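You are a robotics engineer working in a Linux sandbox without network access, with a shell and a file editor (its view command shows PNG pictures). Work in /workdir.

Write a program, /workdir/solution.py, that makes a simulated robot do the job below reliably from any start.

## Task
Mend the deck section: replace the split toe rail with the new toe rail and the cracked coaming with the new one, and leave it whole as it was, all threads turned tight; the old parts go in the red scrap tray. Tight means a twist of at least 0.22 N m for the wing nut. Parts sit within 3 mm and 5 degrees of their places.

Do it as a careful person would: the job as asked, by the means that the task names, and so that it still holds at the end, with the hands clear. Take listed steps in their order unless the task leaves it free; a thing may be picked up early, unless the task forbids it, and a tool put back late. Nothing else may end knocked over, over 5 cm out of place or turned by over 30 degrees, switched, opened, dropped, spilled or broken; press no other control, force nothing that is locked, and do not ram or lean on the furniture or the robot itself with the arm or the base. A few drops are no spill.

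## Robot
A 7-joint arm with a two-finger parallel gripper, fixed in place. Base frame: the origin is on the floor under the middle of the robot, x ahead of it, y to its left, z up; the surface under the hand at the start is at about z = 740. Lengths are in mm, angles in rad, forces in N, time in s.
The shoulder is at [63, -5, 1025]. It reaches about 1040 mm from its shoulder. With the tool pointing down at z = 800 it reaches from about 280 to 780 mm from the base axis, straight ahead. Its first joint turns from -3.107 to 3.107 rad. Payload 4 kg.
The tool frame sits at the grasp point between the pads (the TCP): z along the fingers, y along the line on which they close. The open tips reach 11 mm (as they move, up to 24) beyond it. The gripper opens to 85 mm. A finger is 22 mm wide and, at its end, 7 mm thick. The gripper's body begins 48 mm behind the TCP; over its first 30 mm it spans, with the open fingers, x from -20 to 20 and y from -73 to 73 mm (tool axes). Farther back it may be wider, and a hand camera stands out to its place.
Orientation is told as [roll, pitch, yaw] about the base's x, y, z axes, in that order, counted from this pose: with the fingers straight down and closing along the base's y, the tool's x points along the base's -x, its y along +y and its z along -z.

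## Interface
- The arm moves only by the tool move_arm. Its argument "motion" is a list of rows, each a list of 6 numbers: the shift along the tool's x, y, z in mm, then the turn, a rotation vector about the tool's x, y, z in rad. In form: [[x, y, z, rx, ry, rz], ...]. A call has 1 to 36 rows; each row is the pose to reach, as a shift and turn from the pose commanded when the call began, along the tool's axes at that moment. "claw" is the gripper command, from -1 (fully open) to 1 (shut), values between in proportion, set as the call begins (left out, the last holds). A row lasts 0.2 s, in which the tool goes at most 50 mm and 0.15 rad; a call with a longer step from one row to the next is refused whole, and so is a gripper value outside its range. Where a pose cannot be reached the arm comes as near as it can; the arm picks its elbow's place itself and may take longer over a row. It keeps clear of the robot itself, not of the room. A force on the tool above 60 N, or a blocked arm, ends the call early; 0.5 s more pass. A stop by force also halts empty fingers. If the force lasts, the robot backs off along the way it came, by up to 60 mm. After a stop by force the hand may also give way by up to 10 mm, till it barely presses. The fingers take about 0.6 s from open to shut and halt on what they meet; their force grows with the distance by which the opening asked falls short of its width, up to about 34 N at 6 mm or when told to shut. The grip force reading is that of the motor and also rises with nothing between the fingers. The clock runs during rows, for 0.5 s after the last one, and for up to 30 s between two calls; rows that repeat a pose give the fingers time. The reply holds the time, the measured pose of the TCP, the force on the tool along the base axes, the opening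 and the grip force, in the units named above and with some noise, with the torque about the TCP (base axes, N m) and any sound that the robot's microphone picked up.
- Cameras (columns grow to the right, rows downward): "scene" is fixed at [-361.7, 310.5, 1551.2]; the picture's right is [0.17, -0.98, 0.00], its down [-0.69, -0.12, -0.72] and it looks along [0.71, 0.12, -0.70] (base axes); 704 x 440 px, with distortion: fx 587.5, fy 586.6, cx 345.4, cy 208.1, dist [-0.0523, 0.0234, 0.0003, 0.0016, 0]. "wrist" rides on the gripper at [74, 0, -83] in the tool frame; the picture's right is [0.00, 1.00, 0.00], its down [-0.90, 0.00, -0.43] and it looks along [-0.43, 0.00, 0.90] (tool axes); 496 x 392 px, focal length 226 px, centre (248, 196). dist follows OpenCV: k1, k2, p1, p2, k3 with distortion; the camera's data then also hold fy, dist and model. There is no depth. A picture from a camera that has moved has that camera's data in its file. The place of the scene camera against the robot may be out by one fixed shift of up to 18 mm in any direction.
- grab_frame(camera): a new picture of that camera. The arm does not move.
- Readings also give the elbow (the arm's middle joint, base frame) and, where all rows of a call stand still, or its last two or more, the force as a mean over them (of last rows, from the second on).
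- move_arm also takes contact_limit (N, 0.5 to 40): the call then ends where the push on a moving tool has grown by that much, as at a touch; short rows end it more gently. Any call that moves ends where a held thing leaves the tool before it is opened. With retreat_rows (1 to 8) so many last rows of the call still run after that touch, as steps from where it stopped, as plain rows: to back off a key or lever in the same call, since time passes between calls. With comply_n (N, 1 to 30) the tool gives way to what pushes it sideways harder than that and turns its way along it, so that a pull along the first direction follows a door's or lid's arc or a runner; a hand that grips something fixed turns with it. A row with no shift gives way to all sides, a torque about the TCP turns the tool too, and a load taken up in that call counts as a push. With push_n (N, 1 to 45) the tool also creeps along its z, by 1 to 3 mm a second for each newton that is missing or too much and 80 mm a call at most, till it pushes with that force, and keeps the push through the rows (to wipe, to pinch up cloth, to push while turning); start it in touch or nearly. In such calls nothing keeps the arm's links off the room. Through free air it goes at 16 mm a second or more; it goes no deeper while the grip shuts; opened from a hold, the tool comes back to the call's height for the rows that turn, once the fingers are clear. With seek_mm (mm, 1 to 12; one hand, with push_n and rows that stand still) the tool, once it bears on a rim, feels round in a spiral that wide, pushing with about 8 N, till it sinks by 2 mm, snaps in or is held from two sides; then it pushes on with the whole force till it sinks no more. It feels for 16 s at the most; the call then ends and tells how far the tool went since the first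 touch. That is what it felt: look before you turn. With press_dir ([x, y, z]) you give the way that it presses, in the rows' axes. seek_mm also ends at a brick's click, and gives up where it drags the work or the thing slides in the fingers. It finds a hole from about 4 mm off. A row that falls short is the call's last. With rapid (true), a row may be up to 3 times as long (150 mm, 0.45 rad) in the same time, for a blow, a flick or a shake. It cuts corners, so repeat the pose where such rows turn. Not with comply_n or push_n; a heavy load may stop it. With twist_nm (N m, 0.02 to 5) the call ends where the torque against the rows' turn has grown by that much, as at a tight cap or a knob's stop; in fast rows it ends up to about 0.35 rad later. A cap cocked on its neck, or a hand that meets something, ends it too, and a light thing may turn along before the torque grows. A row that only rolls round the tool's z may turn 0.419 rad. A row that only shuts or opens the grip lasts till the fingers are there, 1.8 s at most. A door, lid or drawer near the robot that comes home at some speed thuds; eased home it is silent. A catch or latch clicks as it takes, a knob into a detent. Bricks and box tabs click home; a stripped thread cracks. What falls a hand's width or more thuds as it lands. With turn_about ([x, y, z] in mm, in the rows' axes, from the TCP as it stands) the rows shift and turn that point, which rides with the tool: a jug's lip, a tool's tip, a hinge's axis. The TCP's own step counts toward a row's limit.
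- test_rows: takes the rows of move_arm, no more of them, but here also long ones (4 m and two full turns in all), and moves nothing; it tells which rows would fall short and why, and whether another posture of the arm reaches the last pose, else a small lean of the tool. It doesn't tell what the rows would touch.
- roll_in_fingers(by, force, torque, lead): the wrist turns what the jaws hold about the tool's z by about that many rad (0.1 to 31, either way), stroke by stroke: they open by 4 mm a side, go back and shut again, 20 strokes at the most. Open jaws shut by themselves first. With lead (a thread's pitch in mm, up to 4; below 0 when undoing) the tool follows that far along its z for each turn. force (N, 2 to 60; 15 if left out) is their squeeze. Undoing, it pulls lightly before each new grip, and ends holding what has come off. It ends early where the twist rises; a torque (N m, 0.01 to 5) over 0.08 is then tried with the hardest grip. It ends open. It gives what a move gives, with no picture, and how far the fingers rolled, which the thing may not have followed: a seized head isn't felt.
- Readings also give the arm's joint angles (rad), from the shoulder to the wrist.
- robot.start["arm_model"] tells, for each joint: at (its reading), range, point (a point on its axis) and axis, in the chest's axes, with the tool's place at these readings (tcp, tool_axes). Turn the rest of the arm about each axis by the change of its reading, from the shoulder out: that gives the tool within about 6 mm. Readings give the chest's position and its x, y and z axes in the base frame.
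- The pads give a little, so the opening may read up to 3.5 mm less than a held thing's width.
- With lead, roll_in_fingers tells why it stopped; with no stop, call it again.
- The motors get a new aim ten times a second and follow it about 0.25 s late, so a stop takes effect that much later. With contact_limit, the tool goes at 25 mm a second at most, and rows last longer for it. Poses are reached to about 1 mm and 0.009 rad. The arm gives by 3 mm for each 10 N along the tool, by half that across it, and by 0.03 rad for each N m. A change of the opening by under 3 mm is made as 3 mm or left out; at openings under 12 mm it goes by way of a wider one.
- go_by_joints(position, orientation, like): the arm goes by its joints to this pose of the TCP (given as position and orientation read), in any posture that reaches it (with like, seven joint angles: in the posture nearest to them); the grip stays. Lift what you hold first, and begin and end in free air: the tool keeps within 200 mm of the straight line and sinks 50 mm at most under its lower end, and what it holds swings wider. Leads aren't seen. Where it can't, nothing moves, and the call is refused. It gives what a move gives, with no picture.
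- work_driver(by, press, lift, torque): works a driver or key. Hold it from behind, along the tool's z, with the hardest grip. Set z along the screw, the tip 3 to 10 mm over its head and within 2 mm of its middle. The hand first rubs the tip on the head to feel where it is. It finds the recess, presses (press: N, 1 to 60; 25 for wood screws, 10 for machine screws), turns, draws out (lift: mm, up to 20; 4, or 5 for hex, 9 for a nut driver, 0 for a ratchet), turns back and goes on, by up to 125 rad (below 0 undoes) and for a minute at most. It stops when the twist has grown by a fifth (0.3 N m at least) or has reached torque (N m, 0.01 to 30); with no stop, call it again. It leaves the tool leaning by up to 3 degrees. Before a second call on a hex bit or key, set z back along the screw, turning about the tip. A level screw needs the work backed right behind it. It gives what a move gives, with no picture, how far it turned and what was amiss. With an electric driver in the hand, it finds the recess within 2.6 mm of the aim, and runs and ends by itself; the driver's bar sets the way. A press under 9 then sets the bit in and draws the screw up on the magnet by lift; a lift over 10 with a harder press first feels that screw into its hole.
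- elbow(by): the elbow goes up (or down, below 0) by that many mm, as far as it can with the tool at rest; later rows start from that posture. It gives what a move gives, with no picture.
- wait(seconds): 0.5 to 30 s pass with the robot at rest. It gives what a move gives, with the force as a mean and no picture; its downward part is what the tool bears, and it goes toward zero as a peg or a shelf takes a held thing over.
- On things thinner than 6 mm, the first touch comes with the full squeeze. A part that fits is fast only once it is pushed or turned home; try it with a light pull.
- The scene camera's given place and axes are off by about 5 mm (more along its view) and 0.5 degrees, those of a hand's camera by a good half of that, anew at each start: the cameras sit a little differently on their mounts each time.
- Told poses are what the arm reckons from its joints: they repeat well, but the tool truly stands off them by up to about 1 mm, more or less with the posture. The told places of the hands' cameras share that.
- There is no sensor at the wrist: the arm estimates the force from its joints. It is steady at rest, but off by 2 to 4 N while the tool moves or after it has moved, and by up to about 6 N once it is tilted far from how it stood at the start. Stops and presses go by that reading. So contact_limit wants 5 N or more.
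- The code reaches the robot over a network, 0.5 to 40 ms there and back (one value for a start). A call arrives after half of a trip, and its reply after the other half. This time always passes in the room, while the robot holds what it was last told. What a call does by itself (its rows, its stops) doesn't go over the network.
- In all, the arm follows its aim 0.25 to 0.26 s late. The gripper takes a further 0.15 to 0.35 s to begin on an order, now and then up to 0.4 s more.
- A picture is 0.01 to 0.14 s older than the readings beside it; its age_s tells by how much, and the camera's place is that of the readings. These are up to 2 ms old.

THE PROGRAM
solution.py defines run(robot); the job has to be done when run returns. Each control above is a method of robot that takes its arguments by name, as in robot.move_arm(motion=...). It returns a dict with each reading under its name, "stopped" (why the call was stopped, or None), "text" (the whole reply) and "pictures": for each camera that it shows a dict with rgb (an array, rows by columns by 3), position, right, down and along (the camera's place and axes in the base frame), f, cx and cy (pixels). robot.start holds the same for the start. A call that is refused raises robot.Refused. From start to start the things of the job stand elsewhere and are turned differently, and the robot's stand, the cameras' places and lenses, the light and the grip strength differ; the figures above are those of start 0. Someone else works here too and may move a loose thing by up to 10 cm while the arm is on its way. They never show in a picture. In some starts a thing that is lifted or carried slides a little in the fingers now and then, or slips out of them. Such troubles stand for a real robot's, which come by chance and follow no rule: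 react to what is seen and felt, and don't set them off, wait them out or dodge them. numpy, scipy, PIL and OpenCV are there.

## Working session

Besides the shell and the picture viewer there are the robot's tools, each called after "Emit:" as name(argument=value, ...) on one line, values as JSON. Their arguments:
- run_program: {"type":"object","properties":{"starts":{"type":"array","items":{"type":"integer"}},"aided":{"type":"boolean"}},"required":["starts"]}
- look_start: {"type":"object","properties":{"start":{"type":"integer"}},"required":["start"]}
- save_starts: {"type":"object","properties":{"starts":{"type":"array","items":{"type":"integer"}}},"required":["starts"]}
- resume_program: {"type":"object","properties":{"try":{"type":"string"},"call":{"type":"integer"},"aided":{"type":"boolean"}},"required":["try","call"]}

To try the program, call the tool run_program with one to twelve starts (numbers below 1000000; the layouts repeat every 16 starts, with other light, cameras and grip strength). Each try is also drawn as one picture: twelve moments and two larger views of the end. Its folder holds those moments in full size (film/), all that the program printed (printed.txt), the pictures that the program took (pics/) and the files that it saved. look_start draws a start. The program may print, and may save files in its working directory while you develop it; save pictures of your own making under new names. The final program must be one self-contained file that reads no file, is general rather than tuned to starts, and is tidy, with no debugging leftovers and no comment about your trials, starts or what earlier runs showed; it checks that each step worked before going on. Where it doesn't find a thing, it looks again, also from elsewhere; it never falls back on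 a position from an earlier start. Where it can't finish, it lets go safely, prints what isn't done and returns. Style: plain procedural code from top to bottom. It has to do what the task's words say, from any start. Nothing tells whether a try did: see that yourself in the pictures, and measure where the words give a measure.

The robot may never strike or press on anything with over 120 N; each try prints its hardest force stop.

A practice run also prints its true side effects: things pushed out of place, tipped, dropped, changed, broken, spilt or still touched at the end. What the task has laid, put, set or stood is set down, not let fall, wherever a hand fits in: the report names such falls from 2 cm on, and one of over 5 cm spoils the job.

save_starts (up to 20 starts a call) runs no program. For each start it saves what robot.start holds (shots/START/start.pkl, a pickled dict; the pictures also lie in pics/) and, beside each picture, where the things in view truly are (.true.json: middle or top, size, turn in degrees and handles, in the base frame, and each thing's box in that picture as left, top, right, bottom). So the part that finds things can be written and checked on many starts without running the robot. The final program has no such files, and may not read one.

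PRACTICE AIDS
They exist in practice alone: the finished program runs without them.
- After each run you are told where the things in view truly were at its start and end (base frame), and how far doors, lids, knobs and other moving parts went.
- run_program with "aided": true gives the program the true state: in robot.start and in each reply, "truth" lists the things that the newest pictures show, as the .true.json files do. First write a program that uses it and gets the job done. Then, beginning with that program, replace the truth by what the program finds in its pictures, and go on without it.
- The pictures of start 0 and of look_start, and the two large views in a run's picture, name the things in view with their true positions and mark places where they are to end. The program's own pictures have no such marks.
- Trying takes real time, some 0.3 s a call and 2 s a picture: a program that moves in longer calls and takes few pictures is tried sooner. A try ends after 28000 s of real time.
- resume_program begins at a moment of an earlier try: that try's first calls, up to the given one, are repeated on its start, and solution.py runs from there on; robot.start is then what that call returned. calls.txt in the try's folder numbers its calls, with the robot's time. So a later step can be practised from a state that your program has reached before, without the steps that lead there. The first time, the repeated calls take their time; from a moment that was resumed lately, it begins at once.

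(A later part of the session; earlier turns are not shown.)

```bash
cd /workdir; cat dev/a_motion.py dev/b_world.py
```

```text
"""Mend the deck section: change the toe rail and the coaming, and bolt it all down again.

Lengths are in mm and angles in rad. A hand pose is [x, y, z, roll, lean, yaw]; a positive lean
raises the wrist camera. The deck's frame has x along the rails and y from toe rail to coaming.
"""
import functools
import itertools

import cv2
import numpy as np
from scipy.ndimage import maximum_filter1d
from scipy.spatial.transform import Rotation

PI = np.pi
UP = np.array([0.0, 0.0, 1.0])
TOOL_DOWN = np.diag([-1.0, 1.0, -1.0])
SHOULDER = np.array([60.0, 0.0, 1025.0])
UPPER_ARM, FOREARM = 421.0, 314.0
ARM_SPAN = 728.0
WRIST_LENGTH = 310.0
CAMERA_IN_TOOL = np.array([75.0, 0.0, -85.0])
FULL_OPENING = 85.0
TABLE = 740.0
# What is known as the job goes on: the state of the robot, and each thing's frame and size as it lies.
S, PLACES, SIZES = {}, {}, {}


class Trouble(Exception):
    """A step went wrong; the text says what."""


# ---------------------------------------------------------------- geometry

def spin(vector):
    return cv2.Rodrigues(np.array(vector, float))[0]


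def turned(yaw):
    return spin([0, 0, yaw])


def frame(place, axes=np.eye(3)):
    return np.vstack([np.c_[axes, place], [0, 0, 0, 1]])


def moved(where, points):
    return np.asarray(points) @ where[:3, :3].T + where[:3, 3]


def nudged(where, change):
    """The frame shifted and turned along its own axes."""
    return where @ frame(change[:3], spin(change[3:]))


def facing(where, like):
    """The frame, or the same turned end for end, whichever points as the other does."""
    return where if where[:, 0] @ like[:, 0] > 0 else nudged(where, [0, 0, 0, 0, 0, PI])


def upright(where):
    return where[2, 2] > 0.95


def lattice(*axes):
    return np.stack(np.meshgrid(*axes, indexing='ij'), -1).reshape(-1, len(axes))


def spaced(low, high, gap):
    return np.linspace(low, high, int(np.ceil(abs(high - low) / gap)) + 1)


def axes_of(pose):
    return turned(pose[5]) @ spin([0, pose[4], 0]) @ spin([pose[3], 0, 0]) @ TOOL_DOWN


def wrap(angle, period=2 * PI):
    return (angle + period / 2) % period - period / 2


def heading(vector):
    return np.arctan2(vector[1], vector[0])


def pose_of(place, axes):
    """The hand pose with these axes, its yaw counted so that the last joint stays in range."""
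    roll, lean, yaw = Rotation.from_matrix(axes @ TOOL_DOWN).as_euler('xyz')
    outward = heading(place - SHOULDER) - PI
    return np.r_[place, roll, lean, outward + wrap(yaw - outward)]


def tool_frame(pose):
    return frame(pose[:3], axes_of(pose))


def pose_at(where):
    return pose_of(where[:3, 3], where[:3, :3])


def hand(place, yaw, lean=0.0):
    return pose_of(np.array(place, float), axes_of([0, 0, 0, 0, lean, yaw]))


def raised(pose, height):
    return pose + np.r_[0, 0, height, 0, 0, 0]


def backed(pose, distance):
    """The pose, drawn back upward in the way that leaves each finger on its side of a thing."""
    _, across, along = axes_of(pose).T
    way = UP - across[2] * across - 0.05 * along
    return pose + np.r_[distance * way / np.linalg.norm(way), 0, 0, 0]


def wrist_of(pose):
    """Where the wrist is, seen from the shoulder."""
    return pose[:3] - WRIST_LENGTH * axes_of(pose)[:, 2] - SHOULDER


def overreach(pose):
    """By about how much the pose is too far for the arm or for its wrist."""
    return max(np.linalg.norm(wrist_of(pose)) - ARM_SPAN, 300 * (wrist_joints(pose)[0] - 1.95))


def wrist_joints(pose):
    """What the last two joints read at this pose when the elbow is up."""
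    wrist = wrist_of(pose)
    span = np.linalg.norm(wrist)
    bend = np.arccos(np.clip((span ** 2 + FOREARM ** 2 - UPPER_ARM ** 2) / (2 * span * FOREARM), -1, 1))
    slope, azimuth = np.arcsin(wrist[2] / span) - bend, heading(wrist)
    forearm = np.array([np.cos(slope) * np.cos(azimuth), np.cos(slope) * np.sin(azimuth), np.sin(slope)])
    forearm, plain = forearm @ axes_of(pose), pose[5] - azimuth + PI
    off = wrap(heading(forearm) - plain)
    return np.arccos(forearm[2]) * np.sign(np.cos(off)), plain + off


def wrist_twist(pose):
    return wrist_joints(pose)[1]


def cramped(pose):
    """Whether the pose is too near the robot, or asks for a wrist that is all but straight."""
    wrist = wrist_of(pose)
    return (np.linalg.norm(pose[:2]) < 290 or np.linalg.norm(wrist) < 265 or np.linalg.norm(wrist[:2]) < 170
            or wrist_joints(pose)[0] < 0.35)


def in_reach(pose):
    return overreach(pose) <= 0 and not cramped(pose) and abs(wrist_twist(pose)) < 2.7


def drawn_in(pose):
    """The pose, moved toward the robot or away from it as far as the arm's reach asks."""
    pose = np.array(pose, float)
    inward = np.r_[SHOULDER[:2] - pose[:2], 0, 0, 0, 0]
    inward *= 3 / np.linalg.norm(inward)
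    while overreach(pose) > 0 and not cramped(pose):
        pose += inward
    while cramped(pose) and overreach(pose) < -4:
        pose -= inward
    return pose


# ---------------------------------------------------------------- moving the arm

def take_readings(reply):
    """Keeps the measured pose, its yaw counted on from the pose last aimed at."""
    now = np.r_[reply['position'], reply['orientation']].astype(float)
    now[5] = S['aim'][5] + wrap(now[5] - S['aim'][5])
    S.update(now=now, width=reply['gripper_width'], stopped=reply['stopped'] or '',
             joints=reply['joint angles'])
    held = S['held']
    if held:
        PLACES[held] = tool_frame(now) @ np.linalg.inv(S['grasp'])
        if 'left the tool' in S['stopped'] or S['width'] < 2:
            S.update(held=None, aim=now.copy())
            S['fallen'].add(held)
            raise Trouble('the %s slipped out of the fingers' % held)


def rows_for(poses):
    """The poses as shifts and turns from the present aim, along the tool's axes."""
    start, axes, rows = S['aim'], axes_of(S['aim']), []
    for pose in poses:
        turn = Rotation.from_matrix(axes.T @ axes_of(pose)).as_rotvec()
        if rows and np.linalg.norm(turn - rows[-1][3:]) > PI:
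            turn *= 1 - 2 * PI / np.linalg.norm(turn)
        rows.append([float(x) for x in np.r_[axes.T @ (pose[:3] - start[:3]), turn]])
    return rows


def send(poses, opening=None, **options):
    """Runs through the poses, one to a row, and keeps track of the pose that the arm aims at."""
    S['in view'] = None
    if opening is not None:
        options['claw'] = float(np.clip(1 - 2 * opening / FULL_OPENING, -1, 1))
    poses = [np.array(pose, float) for pose in poses]
    while poses:
        start = S['aim']
        count = 1 + max(i for i in range(min(36, len(poses)))
                        if i == 0 or all(abs(p[5] - start[5]) < PI + 0.01 for p in poses[:i + 1]))
        batch, poses = poses[:count], poses[count:]
        reply = S['robot'].move_arm(motion=rows_for(batch), **options)
        S['aim'] = (start + batch[-1]) / 2
        take_readings(reply)
        S['aim'] = batch[-1]
        if "on the row's line" in S['stopped']:
            weight = np.array([1, 1, 1, 100, 100, 100])
            line, gone = (batch[-1] - start) * weight, (S['now'] - start) * weight
            S['aim'] = start + (batch[-1] - start) * (gone @ line) / (line @ line)
        elif S['stopped'] or 'out of reach' in reply['text']:
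            S.update(aim=S['now'].copy(), stopped=S['stopped'] or 'out of reach')
        if S['stopped']:
            return False
    return True


def path(*goals, step=45.0, swing=0.14, start=None):
    """Rows from the present aim through the goals, on straight lines."""
    poses, last = [], S['aim'] if start is None else start
    for goal in goals:
        change = goal - last
        count = max(1, np.linalg.norm(change[:3]) / step, np.abs(change[3:]).sum() / swing)
        count = int(np.ceil(count - 1e-6))
        poses += [last + change * (i + 1) / count for i in range(count)]
        last = goal
    return poses


def go(*goals, step=45.0, **options):
    return send(path(*goals, step=step), **options)


def set_opening(width):
    send([S['aim']], opening=width)


# ---------------------------------------------------------------- the things, as boxes

DECK, TRAY = 'deck', 'scrap tray'
OLD_RAIL, NEW_RAIL, TRACK = 'split toe rail', 'new toe rail', 'sheet track'
OLD_COAMING, NEW_COAMING, CAP = 'cracked coaming', 'new coaming', 'coaming cap'
NUTS = ['wing nut %d' % number for number in (1, 2, 3, 4)]
BARS = [OLD_RAIL, NEW_RAIL, TRACK, OLD_COAMING, NEW_COAMING, CAP]
SHAPES = {DECK: (370, 190, 42), TRAY: (175, 355, 35), TRACK: (270, 24, 10), CAP: (320, 30, 12),
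          OLD_RAIL: (320, 32, 38), NEW_RAIL: (320, 32, 38),
          OLD_COAMING: (320, 24, 84), NEW_COAMING: (320, 24, 84), **dict.fromkeys(NUTS, (41, 17, 21))}
# Where the middle of each part belongs, seen from the middle of the deck.
SEATS = {OLD_RAIL: (0, -57, 40), NEW_RAIL: (0, -57, 40), TRACK: (0, -57, 64),
         OLD_COAMING: (0, 53, 63), NEW_COAMING: (0, 53, 63), CAP: (0, 53, 111),
         NUTS[0]: (100, -57, 79.5), NUTS[1]: (-100, -57, 79.5),
         NUTS[2]: (100, 53, 127.5), NUTS[3]: (-100, 53, 127.5)}
HOLE_AT = 100.0
HOLE_RADIUS = 5.0
STUD_SPARE = 14.0
THREAD = 8.0
LYING = 1.71
TRAY_FLOOR = 4.0
MAP_CELL = 4.0
MAP_CORNER = np.array([-520.0, -700.0])
MAP_SHAPE = (400, 470)


def lay(name, sideways):
    """Takes the bar to lie on its side from now on, or to stand; the z of its frame points up in both cases."""
    SIZES[name] = np.array(SHAPES[name], float)[[0, 2, 1] if sideways else [0, 1, 2]]


def on_side(name):
    return SIZES[name][1] != SHAPES[name][1]


def lies_flat(name):
    """Whether the bar is one that, as it lies now, all but fills the open jaws."""
    return SIZES[name][1] > FULL_OPENING - 5


def seat(name):
    return PLACES[DECK] @ frame(SEATS[name])


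def on_stud(nut):
    return np.abs(PLACES[nut] - seat(nut))[:3, 3].max() < THREAD + 2 and upright(PLACES[nut])


def stud_top(name):
    """Height of the studs that this part sits on."""
    return seat(NUTS[0] if SEATS[name][1] < 0 else NUTS[2])[2, 3] - SIZES[NUTS[0]][2] / 2 + STUD_SPARE


def skin(name, gap=10.0):
    """Points on the faces of a thing's box, in its own frame."""
    half = SIZES[name] / 2
    points = lattice(*[spaced(-h, h, gap) for h in half])
    return points[(np.abs(points) > half - 0.01).any(1)]


def footprint(name, gap):
    """Points on the underside of a thing's box, in its own frame."""
    length, width, height = SIZES[name] / 2
    return lattice(spaced(-length, length, gap), spaced(-width, width, gap), [-height])


def boxes_of(name):
    """Middle and size of the boxes that make up a thing, in its own frame."""
    length, width, height = SIZES[name]
    if name == TRAY:
        return ([((0, 0, (TRAY_FLOOR - height) / 2), (length, width, TRAY_FLOOR))]
                + [((side * (length / 2 - 4), 0, 0), (6, width - 2, height)) for side in (-1, 1)]
                + [((0, side * (width / 2 - 4), 0), (length - 2, 6, height)) for side in (-1, 1)])
    boxes = [((0, 0, 0), SIZES[name])]
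    if name == DECK:
        boxes += [((x, 0, -10), (46, 232, 22)) for x in (-130, 130)]
        for x, y, z in (SEATS[nut] for nut in NUTS):
            top = z - SIZES[NUTS[0]][2] / 2 + STUD_SPARE
            boxes.append(((x, y, top / 2), (8, 8, top)))
    return boxes


def entry(starts, ways, margin=0.0, skip=()):
    """How far along each ray it first enters a known thing; infinite where it meets none."""
    nearest = np.full(np.broadcast(starts, ways).shape[:-1], np.inf)
    for name, where in PLACES.items():
        if name in skip:
            continue
        start, way = (starts - where[:3, 3]) @ where[:3, :3], ways @ where[:3, :3]
        way = np.where(np.abs(way) < 1e-9, 1e-9, way)
        for middle, size in boxes_of(name):
            centre, half = (middle - start) / way, (np.array(size) / 2 + margin) / np.abs(way)
            near, far = (centre - half).max(-1), (centre + half).min(-1)
            nearest = np.where((near < far) & (far > 0), np.minimum(nearest, near), nearest)
    return nearest


def map_points(height):
    cells = lattice(np.arange(MAP_SHAPE[0]), np.arange(MAP_SHAPE[1]))
    return np.c_[MAP_CORNER + MAP_CELL * cells, np.full(len(cells), height)].reshape(*MAP_SHAPE, 3)


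def on_map(layer, points):
    cells = np.rint((points[..., :2] - MAP_CORNER) / MAP_CELL).astype(int)
    cells = np.clip(cells, 0, np.array(MAP_SHAPE) - 1)
    return layer[cells[..., 0], cells[..., 1]]


def ground(points, margin=0.0, skip=(), clutter=True):
    """Height of what lies under each point, with all things grown sideways by the margin."""
    above = points * [1, 1, 0] + 2000 * UP
    known = 2000 - entry(above, -UP, margin, skip) - margin
    return np.maximum(known, on_map(S['clutter'], points) if clutter else TABLE)


def tip_reach(opening):
    return np.interp(opening, [0, 17, 32, 50, 85], [24.0, 24.4, 23.6, 20.7, 10.7])


@functools.lru_cache(maxsize=None)
def hand_points(opening):
    """Points on the outside of the hand and its camera, in the tool frame."""
    gap, tip = opening / 2, tip_reach(opening)
    slabs = [(-11, 11, gap, gap + 8, tip), (-8, 8, gap, gap + 13, tip - 6), (-11, 11, gap, gap + 20, tip - 34),
             (-14, 14, gap, gap + 32, tip - 44), (-20, 20, 0, max(gap + 32, 50), -48),
             (-20, 20, 0, 73, -65), (-40, 40, 0, 45, -78), (45, 105, 0, 25, -62), (-42, 42, 0, 45, -130)]
    points = np.vstack([lattice(spaced(x0, x1, 12), spaced(y0, y1, 12), [z]) for x0, x1, y0, y1, z in slabs]
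                       + [lattice([-46, 0, 46], [0, 23, 46], [-165, -200, -235, -270, -310])])
    return np.vstack([points, points * [1, -1, 1]])


def headroom(poses, points, margin, skip=()):
    """For each pose, how far the points that ride with the tool stay over what is under them."""
    riding = np.array([moved(tool_frame(pose), points) for pose in poses])
    return (riding[..., 2] - ground(riding, margin, skip)).min(1)
```

```bash
cd /workdir; cat dev/d_find.py; sed -n 325,337p dev/e_handle.py
```

```text
# ---------------------------------------------------------------- getting about

def pivoted(angle):
    """The held thing's frame in the tool's frame, had it tipped this far between the pads."""
    pads = frame([0, 0, 10])
    return pads @ frame(np.zeros(3), spin([0, angle, 0])) @ np.linalg.inv(pads) @ np.linalg.inv(S['grasp'])


def riding_points():
    """The hand and what it holds, with room for that to tip, as points in the tool frame."""
    points = [hand_points(S['width'])]
    if S['held']:
        points += [moved(pivoted(angle), skin(S['held'], 16)) for angle in (-S['sway'], S['sway'])]
    return np.vstack(points)


def cleared(poses, margin):
    """The poses, raised over what lies under them and drawn into the arm's reach."""
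    poses, points = np.array(poses), riding_points()
    for _ in range(3):
        poses[:, 2] += np.maximum(0, margin - headroom(poses, points, margin, [S['held']]))
        if all(overreach(pose) <= 0 and not cramped(pose) for pose in poses):
            break
        poses = np.array([drawn_in(pose) for pose in poses])
    return poses


def route_to(goal, margin):
    """Poses that lead to this one through free air, over whatever is in the way and no higher than that needs."""
    start, best = S['aim'], None
    stride = 1 if S['held'] else 2
    inward = np.r_[SHOULDER[:2] - (start + goal)[:2] / 2, 0, 0, 0, 0]
    for pull, share in itertools.product((0, 90), (0.5, 0, 1)):
        via = (start + goal) / 2 + pull * inward / np.linalg.norm(inward)
        via[5] = start[5] + share * (goal[5] - start[5])
        poses = cleared([start] + path(via, goal, step=23, swing=0.14 / stride), margin)
        heights = np.minimum(np.maximum.accumulate(poses[:, 2]), np.maximum.accumulate(poses[::-1, 2])[::-1])
        poses[:, 2] = maximum_filter1d(heights, 2 * stride + 1)
        cost = len(poses) + heights.max() / 8
        if best is None or cost < best[0]:
            best = cost, [drawn_in(pose) for pose in [*poses[:-1:stride], poses[-1]]]
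        if heights.max() < max(start[2], goal[2], TABLE + 200) + 30:
            break
    return best[1]


def by_joints(pose):
    """Goes to the pose by the joints, into the arm's plain posture with the elbow up; tells whether it could."""
    try:
        reply = S['robot'].go_by_joints(position=list(pose[:3]), orientation=[*pose[3:5], wrap(pose[5])],
                                        like=[heading(wrist_of(pose)), 0.2, 0, 1.3, 0, *wrist_joints(pose)])
    except S['robot'].Refused:
        return False
    S['aim'] = pose
    take_readings(reply)
    return True


def free_arm():
    """Takes the arm up and out of a posture in which its own body is in its way; tells whether it could."""
    outward = turned(heading(S['aim'][:3] - SHOULDER))
    return any(by_joints(drawn_in(S['aim'] + np.r_[outward @ shift, 0, 0, 0]))
               for shift in ((30, 0, 120), (80, 0, 180), (60, -80, 180), (60, 80, 180)))


def travel(goal, margin=12.0):
    """Goes to the pose through free air, changing the arm's posture where that is needed."""
    if abs(S['joints'][2]) > 0.6:
        take_readings(S['robot'].elbow(by=300))
    for _ in range(2):
        if go(*route_to(goal, margin), goal, step=30 if S['held'] else 48):
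            S['aim'] = S['aim'] + 0.3 * (S['now'] - S['aim'])
            return
        stopped = S['stopped']
        if stopped != 'out of reach' or not free_arm():
            break
    raise Trouble('the arm was stopped on its way: ' + stopped)


def look_from(pose):
    travel(cleared([pose], 25)[0], 20)
    return snap()


def high_pose(azimuth, lean):
    return hand(SHOULDER + [470 * np.cos(azimuth), 470 * np.sin(azimuth), 95], azimuth - PI, lean)


def pose_over(place, yaw, distance, lean=0.4):
    """A pose from which the camera sees the place at this distance, a little over the picture's middle."""
    axes = axes_of([0, 0, 0, 0, lean, yaw])
    return pose_of(place - axes @ (CAMERA_IN_TOOL + distance * np.array([-0.3, 0, 0.954])), axes)


def straighten_arm():
    """Brings the arm to its plain posture, elbow up and the last joint in the middle of its range."""
    azimuths = (np.clip(heading(S['now'][:3] - SHOULDER), -0.1, 1.3), 0.9, 0.5, 0.1)
    if not any(by_joints(high_pose(azimuth, 0.3)) for azimuth in azimuths):
        go(high_pose(0.6, 0.3))


# ---------------------------------------------------------------- finding things

LEVEL = np.array([15, 15, 0, 0, 0, 0.1])
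DECK_PARTS = [OLD_RAIL, TRACK, OLD_COAMING, CAP]


def lying_places(views, name):
    """Where the thing may lie, by its colour."""
    if name in NUTS:
        return brass_spots(views, name)
    height = SIZES[name][2]
    return [place @ frame(-height / 2 * UP)
            for place in likely_places(views, name, TABLE + height, SIZES[name][1])]


def match(view, name):
    """Fits the thing to the view, and tells from 0 to 1 how well it fits; on a stud little else looks like a nut."""
    if name in NUTS:
        return fit_nut(view, name) + 0.12 * on_stud(name)
    rise = np.abs(PLACES[name][2, :3]).clip(0, 1)
    return fit([view], [name], np.r_[15 * np.sqrt(1 - rise ** 2), 0.1 * rise]) * has_colour(view, name)


def recognise(view, name):
    """How well the view shows the thing near its last known place, which is then put right; else 0."""
    last = PLACES[name]
    quality = match(view, name)
    if quality > 0.54:
        rested = S['rested'].get(name)
        if name in NUTS and rested is not None and np.linalg.norm(rested[:3, 3] - PLACES[name][:3, 3]) < 2.5:
            PLACES[name][:3, 3] = rested[:3, 3]
        return quality
    for place in lying_places([view], name)[:4]:
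        if np.linalg.norm(place[:2, 3] - last[:2, 3]) < (40 if name in NUTS else 150):
            PLACES[name] = facing(place, last)
            quality = match(view, name)
            if quality > (0.54 if name in NUTS else 0.65):
                return quality
    PLACES[name] = last
    return 0


def look_at(name, afresh=False):
    """Takes a picture from where the most of the thing's place shows; afresh, from another side than now."""
    where, options = PLACES[name], []
    distance = 170 if name in NUTS else 340 if name == TRAY else 290 + SIZES[name][2] / 2
    points = moved(where, skin(name, 14) * [1.1, 1.5, 1.02])
    view = dict(S['view'], open=past_fingers(S['view']['open'].shape, S['width']))
    for turn, lean in itertools.product(np.arange(4) * PI / 2, (0.4, 0.15, 0.7)):
        pose = cleared([pose_over(where[:3, 3], heading(where[:, 0]) + turn, distance, lean)], 25)[0]
        view['camera'] = tool_frame(pose) @ S['eye']
        far = np.linalg.norm(view['camera'][:3, 3] - where[:3, 3]) / distance
        swing = abs(pose[5] - S['aim'][5])
        cost = (far + abs(lean - 0.4) + 0.08 * swing + 0.06 * abs(wrist_twist(pose)) + 9 * (afresh and swing < 0.8)
                - 4 * in_sight(view, points, [name]).mean() + 9 * (abs(wrist_twist(pose)) > 2.5))
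        options.append((cost, len(options), pose))
    return look_from(min(options)[2])


def views_of(place, distance, sides):
    place = np.r_[place[:2], TABLE + 30]
    return [look_from(pose_over(place, heading(place - SHOULDER) - PI + yaw, distance, lean)) for yaw, lean in sides]


def found_tumbled(name):
    """Looks from all sides at the place of a bar that has fallen, and tells whether it lies round there."""
    set_opening(FULL_OPENING)
    views, last = [], PLACES[name]
    for yaws in ((-2.3, -0.8, 0.8, 2.3), (1.55, 0, -1.55)):
        near = PLACES[name][:3, 3]
        views += views_of(near, 350, [(yaw, -0.15) for yaw in yaws])
        quality = fit_tumbled(views, name, near)
        PLACES[name] = facing(PLACES[name], last)
        if quality > 0.88:
            break
    S['match'] = min(quality, 1)
    return quality > 0.65


def found_at(name, place):
    """Looks closely at this place, from two sides if in doubt, and tells whether the thing is there."""
    PLACES[name] = place
    if name in BARS and name in S['fallen']:
        return found_tumbled(name)
    S['match'] = recognise(look_at(name), name)
    if S['match'] < 0.62:
        S['match'] = recognise(look_at(name, afresh=True), name) or S['match']
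    return S['match'] > 0.56


def search(name, views, last, tried):
    """Goes through the places where these views may show the thing, until it is found."""
    PLACES.pop(name, None)
    places = lying_places(views, name)
    if name in NUTS:
        order = [rank + np.linalg.norm(place[:2, 3] - last[:2, 3]) / 40 for rank, place in enumerate(places)]
        places = [places[index] for index in np.argsort(order)]
    for place in [place for place in places if all(np.abs(place - other).max() > 12 for other in tried)][:5]:
        tried.append(place)
        if found_at(name, place if last is None else facing(place, last)):
            return True
    PLACES.pop(name, None)
    return False


def sweeps():
    """Gives ever more views of the table from high up."""
    views = []
    for lean, azimuths in ((0.3, (1.4, 0.65, -0.1)), (0.65, (-0.7, 0.1, 0.9, 1.7)), (0.1, (1.9, 1.0, 0.3, -0.6))):
        views = views + [look_from(high_pose(azimuth, lean)) for azimuth in azimuths]
        outline_table(views)
        yield views


def search_views(last):
    """Gives views round the last known place, then of the whole table, then close ones all round the deck."""
    if last is not None:
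        yield views_of(last[:3, 3], 320, ((-PI / 2, 0.2), (0, 0.7), (PI / 2, 0.2)))
    yield from sweeps()
    for place in moved(PLACES[DECK], lattice([0, -260, 260], [0, 170, -130], [0])):
        yield views_of(place, 260, ((-0.8, 0.25), (0.8, 0.25)))


def locate(name):
    """Finds the thing anew, where it was last known or elsewhere."""
    if S['in view'] == name:
        return
    last, tried = PLACES.get(name), []
    guesses = [] if last is None else [last]
    if name in S['fallen']:
        rested = S['rested'].pop(name, last)
        if name in NUTS:
            guesses = [facing(guess, last) for guess in (seat(name) @ frame(THREAD * UP), rested)
                       if guess is not last and np.linalg.norm(guess[:2, 3] - last[:2, 3]) < 25]
    if not (any(found_at(name, guess) for guess in guesses)
            or any(search(name, views, last, tried) for views in search_views(last))):
        PLACES.update({} if last is None else {name: last})
        S['fallen'].add(name)
        raise Trouble('the %s was not found' % name)
    S['fallen'].discard(name)
    S['in view'] = name


def set_deck(where):
    PLACES[DECK] = where
    PLACES.update({name: seat(name) for name in DECK_PARTS + NUTS})


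def find_deck(views):
    """Finds the deck by its yellow cap, and from close views of it also how the camera truly sits."""
    for place in likely_places(views, CAP, TABLE + 138, SIZES[CAP][1]):
        fits = []
        for flip in (0, PI):
            set_deck(nudged(place, [0, 0, -SIZES[CAP][2] / 2, 0, 0, flip]) @ frame(-np.array(SEATS[CAP])))
            fits.append((fit(views, [DECK] + DECK_PARTS, LEVEL, reaches=(8, 6, 4, 3)), flip, PLACES[DECK]))
        set_deck(max(fits)[2])
        close = [look_from(pose_at(PLACES[DECK] @ tool_frame(np.array(pose))))
                 for pose in ([60, -57, 180, 0, 0, PI], [0, 0, 240, 0, 0, -PI / 2],
                              [0, -57, 220, 0, 0.35, -PI / 2], [-60, -57, 180, 0, 0, 0])]
        for depth in (0, -8, 8):
            S['mount'] = np.r_[0, 0, depth, 0, 0, 0.0]
            set_deck(max(fits)[2])
            if fit(close, [DECK] + DECK_PARTS, LEVEL, np.r_[3, 3, 7, [0.006] * 3], (10, 8, 6, 4, 3, 2, 2)) > 0.7:
                set_deck(PLACES[DECK])
                return close
    S['mount'] = np.zeros(6)
    PLACES.clear()
    return []


def survey():
    """Finds the deck, the tray and the new parts, and maps the rest of the table."""
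    straighten_arm()
    for views in sweeps():
        for name in (TRAY, NEW_RAIL, NEW_COAMING):
            for place in lying_places(views, name)[:1]:
                PLACES[name] = place
        close = find_deck(views)
        if close:
            break
    else:
        raise Trouble('the deck was not found')
    map_table(views + close)
    for name in (TRAY, NEW_RAIL, NEW_COAMING):
        locate(name)
        close.append(S['view'])
    map_table(views + close)

def arm_gets_to(pose):
    """Asks the arm whether it can come down to this rolled pose without meeting its own body."""
    over = raised(pose, 200)
    poses = [(S['aim'] + over * [1, 1, 1, 0, 1, 1]) / 2, over * [1, 1, 1, 0, 1, 1], over, pose]
    return 'fall short' not in S['robot'].test_rows(motion=rows_for(poses))['text']


def jutting_spots(name, jut=21.0):
    """Frames in which a flat bar juts out over the table's near edge, where the hand can take it by its faces."""
    deck, (_, width, height) = PLACES[DECK], SIZES[name]
    xs, ys = np.arange(-400, 401, 20), np.arange(-400, -100)
    bare = on_map(S['bare'], moved(deck, lattice(xs, ys, [0]))).reshape(len(xs), -1) > 0
```

```bash
cd /workdir; cat dev/c_vision.py
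```

```text
# ---------------------------------------------------------------- seeing

# A tint is the logarithm of red and of blue over green, less that of the table. The tint of each
# thing lies near a line from its dullest to its richest look; the last number tells how near.
COLOURS = {NEW_RAIL: ((0.55, -0.6), (0.75, -1.1), 0.13), NEW_COAMING: ((0.7, -0.42), (1.15, -0.75), 0.13),
           OLD_RAIL: ((0.31, -0.3), (0.35, -0.37), 0.05), OLD_COAMING: ((0.31, -0.3), (0.35, -0.37), 0.05),
           TRACK: ((0.22, -0.16), (0.4, -0.4), 0.08), CAP: ((0.37, -0.46), (0.47, -0.7), 0.07),
           TRAY: ((0.9, -0.29), (1.6, -0.45), 0.11)}
BRASS = np.array([0.65, -1.05])


def make_view(picture, opening):
    """A wrist picture with its camera's frame and its colours counted from those of the table."""
    rgb = np.asarray(picture['rgb'], np.float32)
    light = np.log(cv2.GaussianBlur(rgb, (0, 0), 0.7) + 4)
    tint = light[..., ::2] - light[..., 1:2]
    blueness = tint[..., 1] - tint[..., 0]
    blue = (blueness > max(0.15, 0.6 * np.percentile(blueness, 97))) & (rgb[..., 2] > 50)
    if blue.mean() > 0.08:
        S['table tint'] = np.median(tint[blue], axis=0)
    tint = tint - S.get('table tint', np.array([-0.21, 0.15], np.float32))
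    axes = np.array([picture['right'], picture['down'], picture['along']], float).T
    return dict(image=np.sqrt(cv2.GaussianBlur(rgb, (0, 0), 0.6)), tint=tint.astype(np.float32),
                camera=frame(picture['position'], axes), f=picture['f'], open=past_fingers(rgb.shape[:2], opening),
                centre=np.array([picture['cx'], picture['cy']], float) - 0.5)


def past_fingers(shape, opening):
    """The pixels of a wrist picture that the fingers leave free."""
    rows, columns = np.indices(shape)
    beside = np.abs(columns - shape[1] / 2) > 0.8 * opening - 5
    return ((rows < np.interp(opening, [50, 85], [332, 322]))
            & ~(beside & (rows > np.interp(opening, [30, 85], [210, 222]))))


def snap():
    send([S['aim']])
    picture = S['robot'].grab_frame(camera='wrist')['pictures']['wrist']
    S['view'] = make_view(picture, S['width'])
    S['eye'] = np.linalg.inv(tool_frame(S['now'])) @ S['view']['camera']
    return S['view']


def camera_of(view, mount=None):
    return nudged(view['camera'], S['mount'] if mount is None else mount)


def project(view, points, mount=None):
    camera = camera_of(view, mount)
    local = (points - camera[:3, 3]) @ camera[:3, :3]
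    return view['centre'] + view['f'] * local[..., :2] / np.maximum(local[..., 2:], 1e-3)


def sample(image, pixels):
    """The image at these pixels, and zero outside it."""
    flat = np.clip(pixels, -9, 9999).reshape(-1, 2).astype(np.float32)
    padded = np.resize(flat, (len(flat) // 500 + 1, 500, 2))
    values = cv2.remap(image.astype(np.float32), padded, None, cv2.INTER_LINEAR)
    return values.reshape(-1, *image.shape[2:])[:len(flat)].reshape(pixels.shape[:-1] + image.shape[2:])


def in_picture(view, pixels):
    return sample(view['open'], pixels) > 0.99


def in_sight(view, points, skip=()):
    eye = camera_of(view)[:3, 3]
    return in_picture(view, project(view, points)) & (entry(eye, points - eye, -0.8, skip) > 0.995)


def tableness(view):
    return np.clip((0.24 - np.linalg.norm(view['tint'], axis=-1)) / 0.1, 0, 1)


def likeness(view, name):
    """For each pixel, from 0 to 1, how well it has the colour of this thing; glare counts for the metal track."""
    dull, rich, near = COLOURS[name]
    line, tint = np.subtract(rich, dull), view['tint'] - dull
    off = tint - np.clip(tint @ line / (line @ line), 0, 1)[..., None] * line
    glare = (view['image'].min(-1) ** 2 > 195) & (name == TRACK)
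    return np.clip(2.5 - 2 * np.linalg.norm(off, axis=-1) / near, glare, 1)


def seen_from_above(views, masks, height, unseen):
    """The masks laid out on the map at this height, as a mean over the views that show each cell."""
    points, total, count = map_points(height), 0.0, 0.0
    for view, mask in zip(views, masks):
        pixels = project(view, points)
        shown = in_picture(view, pixels)
        total, count = total + shown * sample(mask, pixels), count + shown
    return np.where(count > 0, total / np.maximum(count, 1), unseen).astype(np.float32)


def outline_table(views):
    """Marks the table on the map, as the hull of all that shows its blue."""
    blue = seen_from_above(views, [tableness(view) > 0.5 for view in views], TABLE, 0) > 0.3
    cells = np.argwhere(cv2.erode(np.uint8(blue), np.ones((5, 5))))[:, ::-1].astype(np.int32)
    if len(cells):
        cv2.fillConvexPoly(S['table'], cv2.convexHull(cells), 1)


def likely_places(views, name, height, width, count=3):
    """Level frames at this height where a face of the thing's length and this width has its colour."""
    layer = seen_from_above(views, [likeness(view, name) for view in views], height, 0.3) - 0.3
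    length = SIZES[name][0]
    reach = int(np.hypot(length, width) / 2 / MAP_CELL) + 5
    cells = MAP_CELL * lattice(*[np.arange(-reach, reach + 1)] * 2).reshape(2 * reach + 1, -1, 2)
    yaws, scores = np.arange(0, PI, PI / 72), []
    for yaw in yaws:
        beyond = (np.abs(cells @ turned(yaw)[:2, :2]) - [length / 2, width / 2]).max(-1)
        inner, ring = np.clip(0.5 - beyond / MAP_CELL, 0, 1), (beyond > 2) & (beyond < 16)
        scores.append(cv2.filter2D(layer, -1, inner / inner.sum() - 0.6 * ring / ring.sum(),
                                   borderType=cv2.BORDER_CONSTANT))
    best, which, points, places = np.max(scores, 0), np.argmax(scores, 0), map_points(height), []
    best *= S['table']
    while len(places) < count and best.max() > 0.2:
        cell = np.unravel_index(best.argmax(), MAP_SHAPE)
        places.append(frame(points[cell], turned(yaws[which[cell]])))
        best[np.linalg.norm(points - points[cell], axis=-1) < 90] = 0
    return places


def rectangle(length, width, height, gap):
    """Points round a level rectangle, each with the way that its edge runs."""
    xs, ys = spaced(4 - length / 2, length / 2 - 4, gap), spaced(4 - width / 2, width / 2 - 4, gap / 2)
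    return np.vstack([lattice(xs, [-width / 2, width / 2], [height], [1], [0], [0]),
                      lattice([-length / 2, length / 2], ys, [height], [0], [1], [0])])


def outline(name):
    """Points on the edges of a thing, in its own frame, each with the way that its edge runs."""
    length, width, height = SHAPES[name]
    if name == DECK:
        return np.vstack([rectangle(length, width, height / 2, 12), rectangle(341, 60, height / 2, 12)])
    if name == TRAY:
        rim = rectangle(length - 4, width - 4, height / 2 - 1, 12)
        return rim[(np.abs(rim[:, :2]) < [length / 2 - 16, width / 2 - 16]).any(1)]
    round_hole = np.arange(0, 2 * PI, PI / 8)
    cos, sin, flat = np.cos(round_hole), np.sin(round_hole), 0 * round_hole
    edges = [rectangle(length, width, z, 10) for z in (-height / 2, height / 2)]
    edges += [np.c_[x + HOLE_RADIUS * cos, HOLE_RADIUS * sin, flat + z, -sin, cos, flat]
              for x in (-HOLE_AT, HOLE_AT) for z in (-height / 2, height / 2)]
    edges.append(lattice([-length / 2, length / 2], [-width / 2, width / 2],
                         spaced(4 - height / 2, height / 2 - 4, 8), [0], [0], [1]))
    return np.vstack(edges)[:, [0, 2, 1, 3, 5, 4]] if on_side(name) else np.vstack(edges)


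def edges_near(view, points, ways, reach):
    """The sharpest edge across each of these edge points: its pixel, its normal and its sharpness."""
    pixels = project(view, points)
    along = project(view, points + ways) - pixels
    along /= np.linalg.norm(along, axis=1, keepdims=True) + 1e-9
    across = along[:, ::-1] * [1, -1]
    steps = np.arange(-reach - 1, reach + 1.1, 0.5)
    lines = pixels[:, None] + steps[:, None] * across[:, None]
    profile = sum(sample(view['image'], lines + side * along[:, None]) for side in (-1, 0, 1)) / 3
    slope = np.linalg.norm(profile[:, 2:] - profile[:, :-2], axis=-1)
    before, middle, after = slope[:, :-2], slope[:, 1:-1], slope[:, 2:]
    peaks = middle * ((middle >= before) & (middle > after))
    pick = (np.minimum(peaks, 1.5) + 0.1 * peaks) * np.exp(-(steps[2:-2] / reach) ** 2)
    at = np.arange(len(points)), pick.argmax(1)
    bend = np.minimum(before[at] - 2 * middle[at] + after[at], -1e-6)
    offset = steps[2:-2][at[1]] + 0.5 * np.clip((before[at] - after[at]) / (2 * bend), -0.5, 0.5)
    return pixels + offset[:, None] * across, across, peaks[at]


def fit(views, names, spread, mount_spread=np.zeros(6), reaches=(10, 6, 3, 2)):
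    """Moves the things as one until their edges lie on those in the views.

    The spreads tell how far the first thing and the camera's mount may be off along their own axes.
    Returns the share of the edge points in sight that have an edge on them: of those on lengthwise
    edges or of the others, whichever is less; a kind that hardly shows counts as doubtful.
    """
    origin, mount = PLACES[names[0]], S['mount']
    within = {name: np.linalg.inv(origin) @ PLACES[name] for name in names}
    points = np.vstack([moved(within[name], outline(name)[:, :3]) for name in names])
    ways = np.vstack([outline(name)[:, 3:] @ within[name][:3, :3].T for name in names])
    scale, state = np.r_[spread, mount_spread], np.zeros(12)

    def misses(guess):
        where, change = nudged(origin, (guess * scale)[:6]), (guess * scale)[6:]
        return np.concatenate([((project(view, moved(where, own), mount + change) - pixels) * across).sum(1)
                               for view, own, pixels, across in found])

    for reach in reaches:
        where, found, shown, sharp = PLACES[names[0]], [], [], []
        for view in views:
            visible = in_sight(view, moved(where, points))
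            if visible.any():
                pixels, across, sharpness = edges_near(view, moved(where, points[visible]),
                                                       ways[visible] @ where[:3, :3].T, reach)
                clear = sharpness > 0.3
                found.append((view, points[visible][clear], pixels[clear], across[clear]))
                shown += list(np.abs(ways[visible, 0]) > 0.99)
                sharp += list(clear)
        if sum(sharp) < 20:
            return 0.0
        for _ in range(5):
            miss = misses(state)
            slopes = np.stack([(misses(state + 1e-3 * unit) - miss) / 1e-3 if size else 0 * miss
                               for unit, size in zip(np.eye(12), scale)], 1)
            weighted = slopes.T / (1 + (3 * miss / reach) ** 2)
            state -= np.linalg.solve(weighted @ slopes + np.eye(12), weighted @ miss + state)
        S['mount'] = mount + (state * scale)[6:]
        PLACES.update({name: nudged(origin, (state * scale)[:6]) @ within[name] for name in names})
    lengthwise, hit = np.array(shown), np.array(sharp)
    distance = np.linalg.norm(views[0]['camera'][:3, 3] - origin[:3, 3])
    hit[hit.copy()] = np.abs(misses(state)) < max(1.4, 1.4 * views[0]['f'] / distance)
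    return min(hit[group].mean() if group.sum() >= 6 else 0.6 for group in (lengthwise, ~lengthwise))


def has_colour(view, name):
    """Whether what shows of the thing's place has the thing's colour; shade dulls much of a filled tray."""
    points, eye = moved(PLACES[name], skin(name) * [0.97, 0.6, 1]), camera_of(view)[:3, 3]
    points = points[in_sight(view, points) & (entry(eye, points - eye) < entry(eye, points - eye, 0, [name]))]
    least = 0.12 if name == TRAY else 0.4
    return len(points) > 10 and sample(likeness(view, name), project(view, points)).mean() > least


def silhouettes(view, names, margin):
    """The pixels on which these things lie, each grown by the margin."""
    cover = np.zeros(view['open'].shape, np.uint8)
    for name in set(names) & set(PLACES):
        for middle, size in boxes_of(name):
            corners = moved(PLACES[name], middle + lattice(*[(-h, h) for h in np.array(size) / 2 + margin]))
            if (moved(np.linalg.inv(camera_of(view)), corners)[:, 2] > 10).all():
                cv2.fillConvexPoly(cover, cv2.convexHull(np.rint(project(view, corners)).astype(np.int32)), 1)
    return cover > 0


def box_edges(middle, size):
    """The twelve edges of a box, as pairs of points."""
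    corners = middle + lattice(*[(-h, h) for h in np.array(size) / 2])
    return corners[np.array([(i, i + bit) for bit in (4, 2, 1) for i in range(8) if not i & bit])]


def at_height(view, pixels, height):
    """The points at this height that lie on these pixels."""
    camera, local = camera_of(view), (pixels - view['centre']) / view['f']
    ways = np.concatenate([local, np.ones_like(local[..., :1])], -1) @ camera[:3, :3].T
    return camera[:3, 3] + ways * ((height - camera[2, 3]) / np.minimum(ways[..., 2], -0.1))[..., None]


def covered(view, edges, lines, slack):
    """For each of these edges in space and each line in the view, how much of the line lies on the edge."""
    first, last = np.moveaxis(project(view, edges).astype(np.float32), -2, 0)
    length = np.linalg.norm(last - first, axis=-1, keepdims=True) + 1e-6
    along = (last - first) / length
    on, off = ([way @ ends.T - (way * first).sum(-1, keepdims=True) for ends in (lines[:, 0], lines[:, 1])]
               for way in (along, along[..., ::-1] * np.float32([1, -1])))
    return (np.abs(on[1].clip(0, length) - on[0].clip(0, length))
            * np.maximum(0, 1 - (off[0] ** 2 + off[1] ** 2) / (2 * slack ** 2)))


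def strange_lines(view, name, near):
    """The longest straight lines near this point that border on the thing's colour and edge no known thing."""
    found = [cv2.createLineSegmentDetector().detect(np.uint8(15 * view['image'][..., i]))[0] for i in (0, 2)]
    lines = np.float32([line for part in found if part is not None for line in part]).reshape(-1, 2, 2)
    run = lines[:, 1] - lines[:, 0]
    length = np.linalg.norm(run, axis=1)
    points = lines[:, :1] + np.linspace(0.1, 0.9, 7)[:, None] * run[:, None]
    aside = 3 * (run[:, ::-1] * [1, -1] / length[:, None])[:, None]
    colour = np.maximum(*[sample(likeness(view, name), points + side * aside).mean(1) for side in (-1, 1)])
    known = np.vstack([moved(PLACES[other], box_edges(*box))
                       for other in set(PLACES) - {name} for box in boxes_of(other)])
    middles = at_height(view, points[:, 3], TABLE + 30)
    length *= ((colour > 0.5) & in_picture(view, points).all(1) & (on_map(S['clutter'], middles) < TABLE + 50)
               & (np.linalg.norm((middles - near)[:, :2], axis=1) < 330)
               & (covered(view, known, lines, 3).max(0) < 0.5 * length))
    return lines[[index for index in np.argsort(-length)[:30] if length[index] > 16]]


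def guesses_along(view, lines, name, chance, count=12000):
    """Random middles and attitudes for the bar, each with an upper edge on one of these lines."""
    weights = ((lines[:, 1] - lines[:, 0]).astype(float) ** 2).sum(1)
    leaning = chance.random(count) < 0.5
    slope = (leaning * chance.normal(0, 20, count))[:, None] * [-1, 1]
    ends = at_height(view, chance.choice(lines, count, p=weights / weights.sum()),
                     TABLE + chance.triangular(5, 10, 190, (count, 1)) + slope)
    run = ends[:, 1] - ends[:, 0]
    span = np.linalg.norm(run, axis=1)
    roll = chance.integers(2, size=count) * PI / 2 + leaning * chance.normal(0, 0.25, count)
    turns = Rotation.from_euler('xyz', np.c_[roll, -np.arcsin(run[:, 2] / span), heading(run.T)])
    half, rising = np.array(SHAPES[name]) / 2, turns.as_matrix()[:, 2, 1:]
    level = np.abs(rising) < np.abs(rising).max(1, keepdims=True)
    sides = np.where(level, chance.choice([-1, 1], (count, 1)), np.sign(rising))
    within = np.c_[chance.uniform(-1, 1, count) * np.maximum(half[0] - span / 2, 0), sides * half[1:]]
    return ends.mean(1) - turns.apply(within), turns


def tumbled_places(views, name, near, count=6):
    """Frames in any attitude in which the bar's edges lie on the most lines that nothing else accounts for."""
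    seen = [(view, lines) for view in views for lines in [strange_lines(view, name, near)] if len(lines)]
    chance, edges, places = np.random.default_rng(0), box_edges(0, SHAPES[name]), []
    if not seen:
        return places

    def score(middles, turns, slack):
        points = middles[:, None, None] + np.einsum('nij,ekj->neki', turns.as_matrix(), edges)
        return (sum(np.sqrt(covered(view, points, lines, slack).max(1).sum(1)) for view, lines in seen)
                * (points[..., 2].min((1, 2)) > TABLE - 8) * on_map(S['table'], middles))

    middles, turns = zip(*[guesses_along(view, lines, name, chance) for view, lines in seen])
    middles, turns = np.vstack(middles), Rotation.concatenate(turns)
    scores = score(middles, turns, 5)
    while len(places) < count and scores.max() > 0:
        middle, turn = middles[scores.argmax()], turns[int(scores.argmax())]
        scores[(np.abs(turn.inv().apply(middles - middle)) < [60, 12, 12]).all(1)] = 0
        for size in 0.8 ** np.arange(10):
            guesses = np.r_[np.zeros((1, 6)), size * chance.normal(0, [12, 3, 3, 0.2, 0.03, 0.03], (100, 6))]
            shifted, tipped = middle + turn.apply(guesses[:, :3]), turn * Rotation.from_rotvec(guesses[:, 3:])
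            best = int(score(shifted, tipped, 1.5 + 3 * size).argmax())
            middle, turn = shifted[best], tipped[best]
        places.append(frame(middle, turn.as_matrix()))
    return places


def fit_tumbled(views, name, near):
    """Puts the bar, standing, on its side or leaning, where it best fits the views; tells how well that is."""
    fits = [(0, 0, on_side(name), PLACES[name])]
    for place, quarter, level in itertools.product(tumbled_places(views, name, near), (0, 1), (True, False)):
        quarters = round(np.arctan2(place[2, 1], place[2, 2]) / (PI / 2))
        lay(name, (quarters + quarter) % 2)
        PLACES[name] = nudged(place, [0, 0, 0, -quarters * PI / 2, 0, 0])
        if level:
            height = ground(place[None, :3, 3], 0, [name], False)[0] + SIZES[name][2] / 2
            PLACES[name] = frame(np.r_[place[:2, 3], height], turned(heading(place[:, 0])))
        quality = fit(views, [name], [10, 4, 0, 0, 0, 0.03] if level else [10, 4, 4, 0.1, 0.03, 0.03],
                      reaches=(8, 5, 3, 2)) * any(has_colour(view, name) for view in views)
        fits.append((quality + 0.1 * level, len(fits), on_side(name), PLACES[name]))
    quality, _, sideways, PLACES[name] = max(fits)
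    lay(name, sideways)
    return quality


def brassiness(view):
    """For each pixel, from 0 to 1, how far it stands out from its surroundings toward brass and not toward red."""
    coded = np.clip(128 + 80 * view['tint'], 0, 255).astype(np.uint8)
    around = (np.dstack([cv2.medianBlur(coded[..., i].copy(), 51) for i in (0, 1)]) - 128.0) / 80
    cap = silhouettes(view, [CAP], 1) & (likeness(view, CAP) > 0.5)
    if cap.any():
        around[cv2.dilate(np.uint8(cap), np.ones((3, 3))) > 0] = np.median(view['tint'][cap], axis=0)
    toward = BRASS - around
    share = ((view['tint'] - around) * toward).sum(-1) / np.maximum((toward ** 2).sum(-1), 0.15)
    return np.clip((share - 0.08) / 0.5, 0, 1) * np.clip(view['tint'] @ [-4.5, -10], 0, 1)


def fit_for_brass(view, nut):
    """The pixels where brass would be this nut: not those of the other nuts or of wood of that colour."""
    wood = silhouettes(view, [NEW_RAIL, NEW_COAMING], 3) & ~silhouettes(view, [TRACK], -2)
    return view['open'] & ~wood & ~silhouettes(view, set(NUTS) - {nut}, 2)


def brass_spots(views, nut):
    """Upright frames for the nut at the specks of brass on the table or the deck, the clearest first."""
    specks = []
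    for view in views:
        brass = brassiness(view) * fit_for_brass(view, nut)
        speck = cv2.GaussianBlur(brass, (0, 0), 4) - cv2.GaussianBlur(brass, (0, 0), 16)
        rows, columns = np.nonzero((speck == cv2.dilate(speck, np.ones((25, 25)))) & (speck > 0.15))
        eye = camera_of(view)[:3, 3]
        ways = at_height(view, np.c_[columns, rows], TABLE + 7) - eye
        far = np.minimum(1, entry(eye, ways, 4, [nut]))
        specks += zip(-speck[rows, columns], map(tuple, eye + far[:, None] * ways))
    spots = []
    for _, spot in sorted(specks):
        spot = np.array(spot)
        if (on_map(S['table'], spot) and on_map(S['clutter'], spot) <= TABLE
                and all(np.linalg.norm(spot[:2] - other[:2, 3]) > 25 for other in spots)):
            spots.append(nut_rests(nut, spot)[0][0])
    return spots


def nut_rests(nut, place):
    """The ways in which the nut can rest at this place: on a stud, or on its foot, its wings or its side."""
    yaws = np.arange(0, PI, PI / 8)
    for other in NUTS:
        if np.linalg.norm(seat(other)[:2, 3] - place[:2]) < 9:
            return [[frame(seat(other)[:3, 3] + THREAD * UP, turned(yaw)) for yaw in yaws]]
    floor = np.r_[place[:2], ground(place[None], 0, [nut], False)[0]]
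    return [[frame(floor + height * UP, turned(yaw) @ spin([roll, 0, 0])) for yaw in yaws]
            for roll, height in ((0, 10.5), (PI, 10.5), (LYING, 7), (-LYING, 7))]


def nut_pieces():
    """The boss, the wings and the mouth of the hole as convex bodies, in the nut's own frame."""
    angles = np.arange(0, 2 * PI, PI / 8)
    rings = [np.c_[radius * np.cos(angles), radius * np.sin(angles), z + 0 * angles]
             for radius, z in ((8.3, -10.5), (7, 1.5), (4.5, 1.5))]
    profile = [(7, -9.5), (14, -6.5), (20.5, 2.5), (20.5, 7.5), (18, 10.5), (14, 9.5), (7, -0.5)]
    wing = np.array([(x, y, z) for x, z in profile for y in (-1.8, 1.8)])
    return [np.vstack(rings[:2]), wing, wing * [-1, 1, 1], rings[2]]


def climb(score, start, spread, rounds=12, tries=30):
    """The frame near this one with the best score, found by ever narrower random guesses."""
    def tried(change):
        return frame(start[:3, 3] + change[:3], spin(change[3:]) @ start[:3, :3])

    chance, mean, spread = np.random.default_rng(0), np.zeros(6), np.array(spread, float)
    for _ in range(rounds):
        guesses = mean + spread * chance.standard_normal((tries, 6))
        best = guesses[np.argsort([-score(tried(guess)) for guess in guesses])[:tries // 5]]
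        mean, spread = best.mean(0), 0.4 * spread + 0.6 * best.std(0)
    return tried(mean)


def fit_nut(view, nut):
    """Moves the nut until its shape covers the brass in the view; returns how well they overlap."""
    pieces, place = nut_pieces(), PLACES[nut][:3, 3]
    middle, zoom = project(view, place), 2 * np.linalg.norm(camera_of(view)[:3, 3] - place) / view['f']
    window = middle + (lattice(np.arange(160), np.arange(160))[:, ::-1].reshape(160, 160, 2) - 80) / zoom
    brass, telling = sample(brassiness(view), window), sample(fit_for_brass(view, nut), window)

    def shape_at(where):
        shape = np.zeros((160, 160), np.uint8)
        for piece, mark in zip(pieces, (1, 1, 1, 2)):
            corners = 80 + zoom * (project(view, moved(where, piece)) - middle)
            cv2.fillConvexPoly(shape, cv2.convexHull(np.rint(8 * corners).astype(np.int32)), mark, shift=3)
        return shape

    def gain(where):
        inside = shape_at(where) == 1
        return ((brass[inside] - 0.45) * telling[inside]).sum()

    def overlap(where):
        shape = shape_at(where)
        near = cv2.dilate(np.uint8(shape > 0), np.ones((21, 21))) * (shape == 0)
        return ((brass * telling)[shape == 1].sum()
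                / ((0.25 + 0.75 * telling)[shape == 1].sum() + (brass * telling * near).sum() + 1))

    def alike(where):
        return np.abs(where[2, :3] - PLACES[nut][2, :3]).max() < 0.05

    starts = [max(rests, key=gain) for rests in nut_rests(nut, place)]
    starts += [frame(start[:3, 3], PLACES[nut][:3, :3]) for start in starts if alike(start)]
    best = max((climb(gain, start, [4, 4, 0, 0, 0, 0.25]) for start in starts),
               key=lambda where: overlap(where) + 0.04 * alike(where))
    if overlap(best) < 0.62:
        leaning = climb(gain, best, [3, 3, 0, 0.4, 0.4, 0.3], 20, 50)
        best = leaning if overlap(leaning) > overlap(best) + 0.1 else best
    PLACES[nut] = facing(best, PLACES[nut])
    return overlap(best)


def map_table(views):
    """Maps the bare table, and how high unknown things on it may reach, by where its blue shows."""
    outline_table(views)
    blues = [tableness(view) for view in views]
    bare = seen_from_above(views, [blue > 0.5 for blue in blues], TABLE, 0) > 0.05
    strange = seen_from_above(views, [view['open'] & ~silhouettes(view, PLACES, 6) for view in views], TABLE, 0) > 0.05
    points = map_points(TABLE)
    behind = moved(np.linalg.inv(PLACES[DECK]), points)[..., 1] > -SIZES[DECK][1] / 2
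    solid = cv2.morphologyEx(np.uint8(strange & ~bare & behind), cv2.MORPH_OPEN, np.ones((4, 4))) > 0
    heights = np.full(MAP_SHAPE, TABLE, np.float32)
    for height in np.arange(TABLE + 20, TABLE + 300, 20):
        heights[solid] = height
        for view, blue in zip(views, blues):
            solid[solid] = sample(blue * view['open'], project(view, map_points(height)[solid])) < 0.5
    bare |= ground(points, 16, clutter=False) > TABLE
    S['clutter'] = np.where(bare | behind | (S['table'] > 0), cv2.dilate(heights, np.ones((5, 5))), TABLE - 150)
    S['table edge'] = MAP_CELL * cv2.distanceTransform(np.uint8(bare | behind), cv2.DIST_L2, 5)
    S['bare'] = MAP_CELL * cv2.distanceTransform(np.uint8(bare), cv2.DIST_L2, 5)
```

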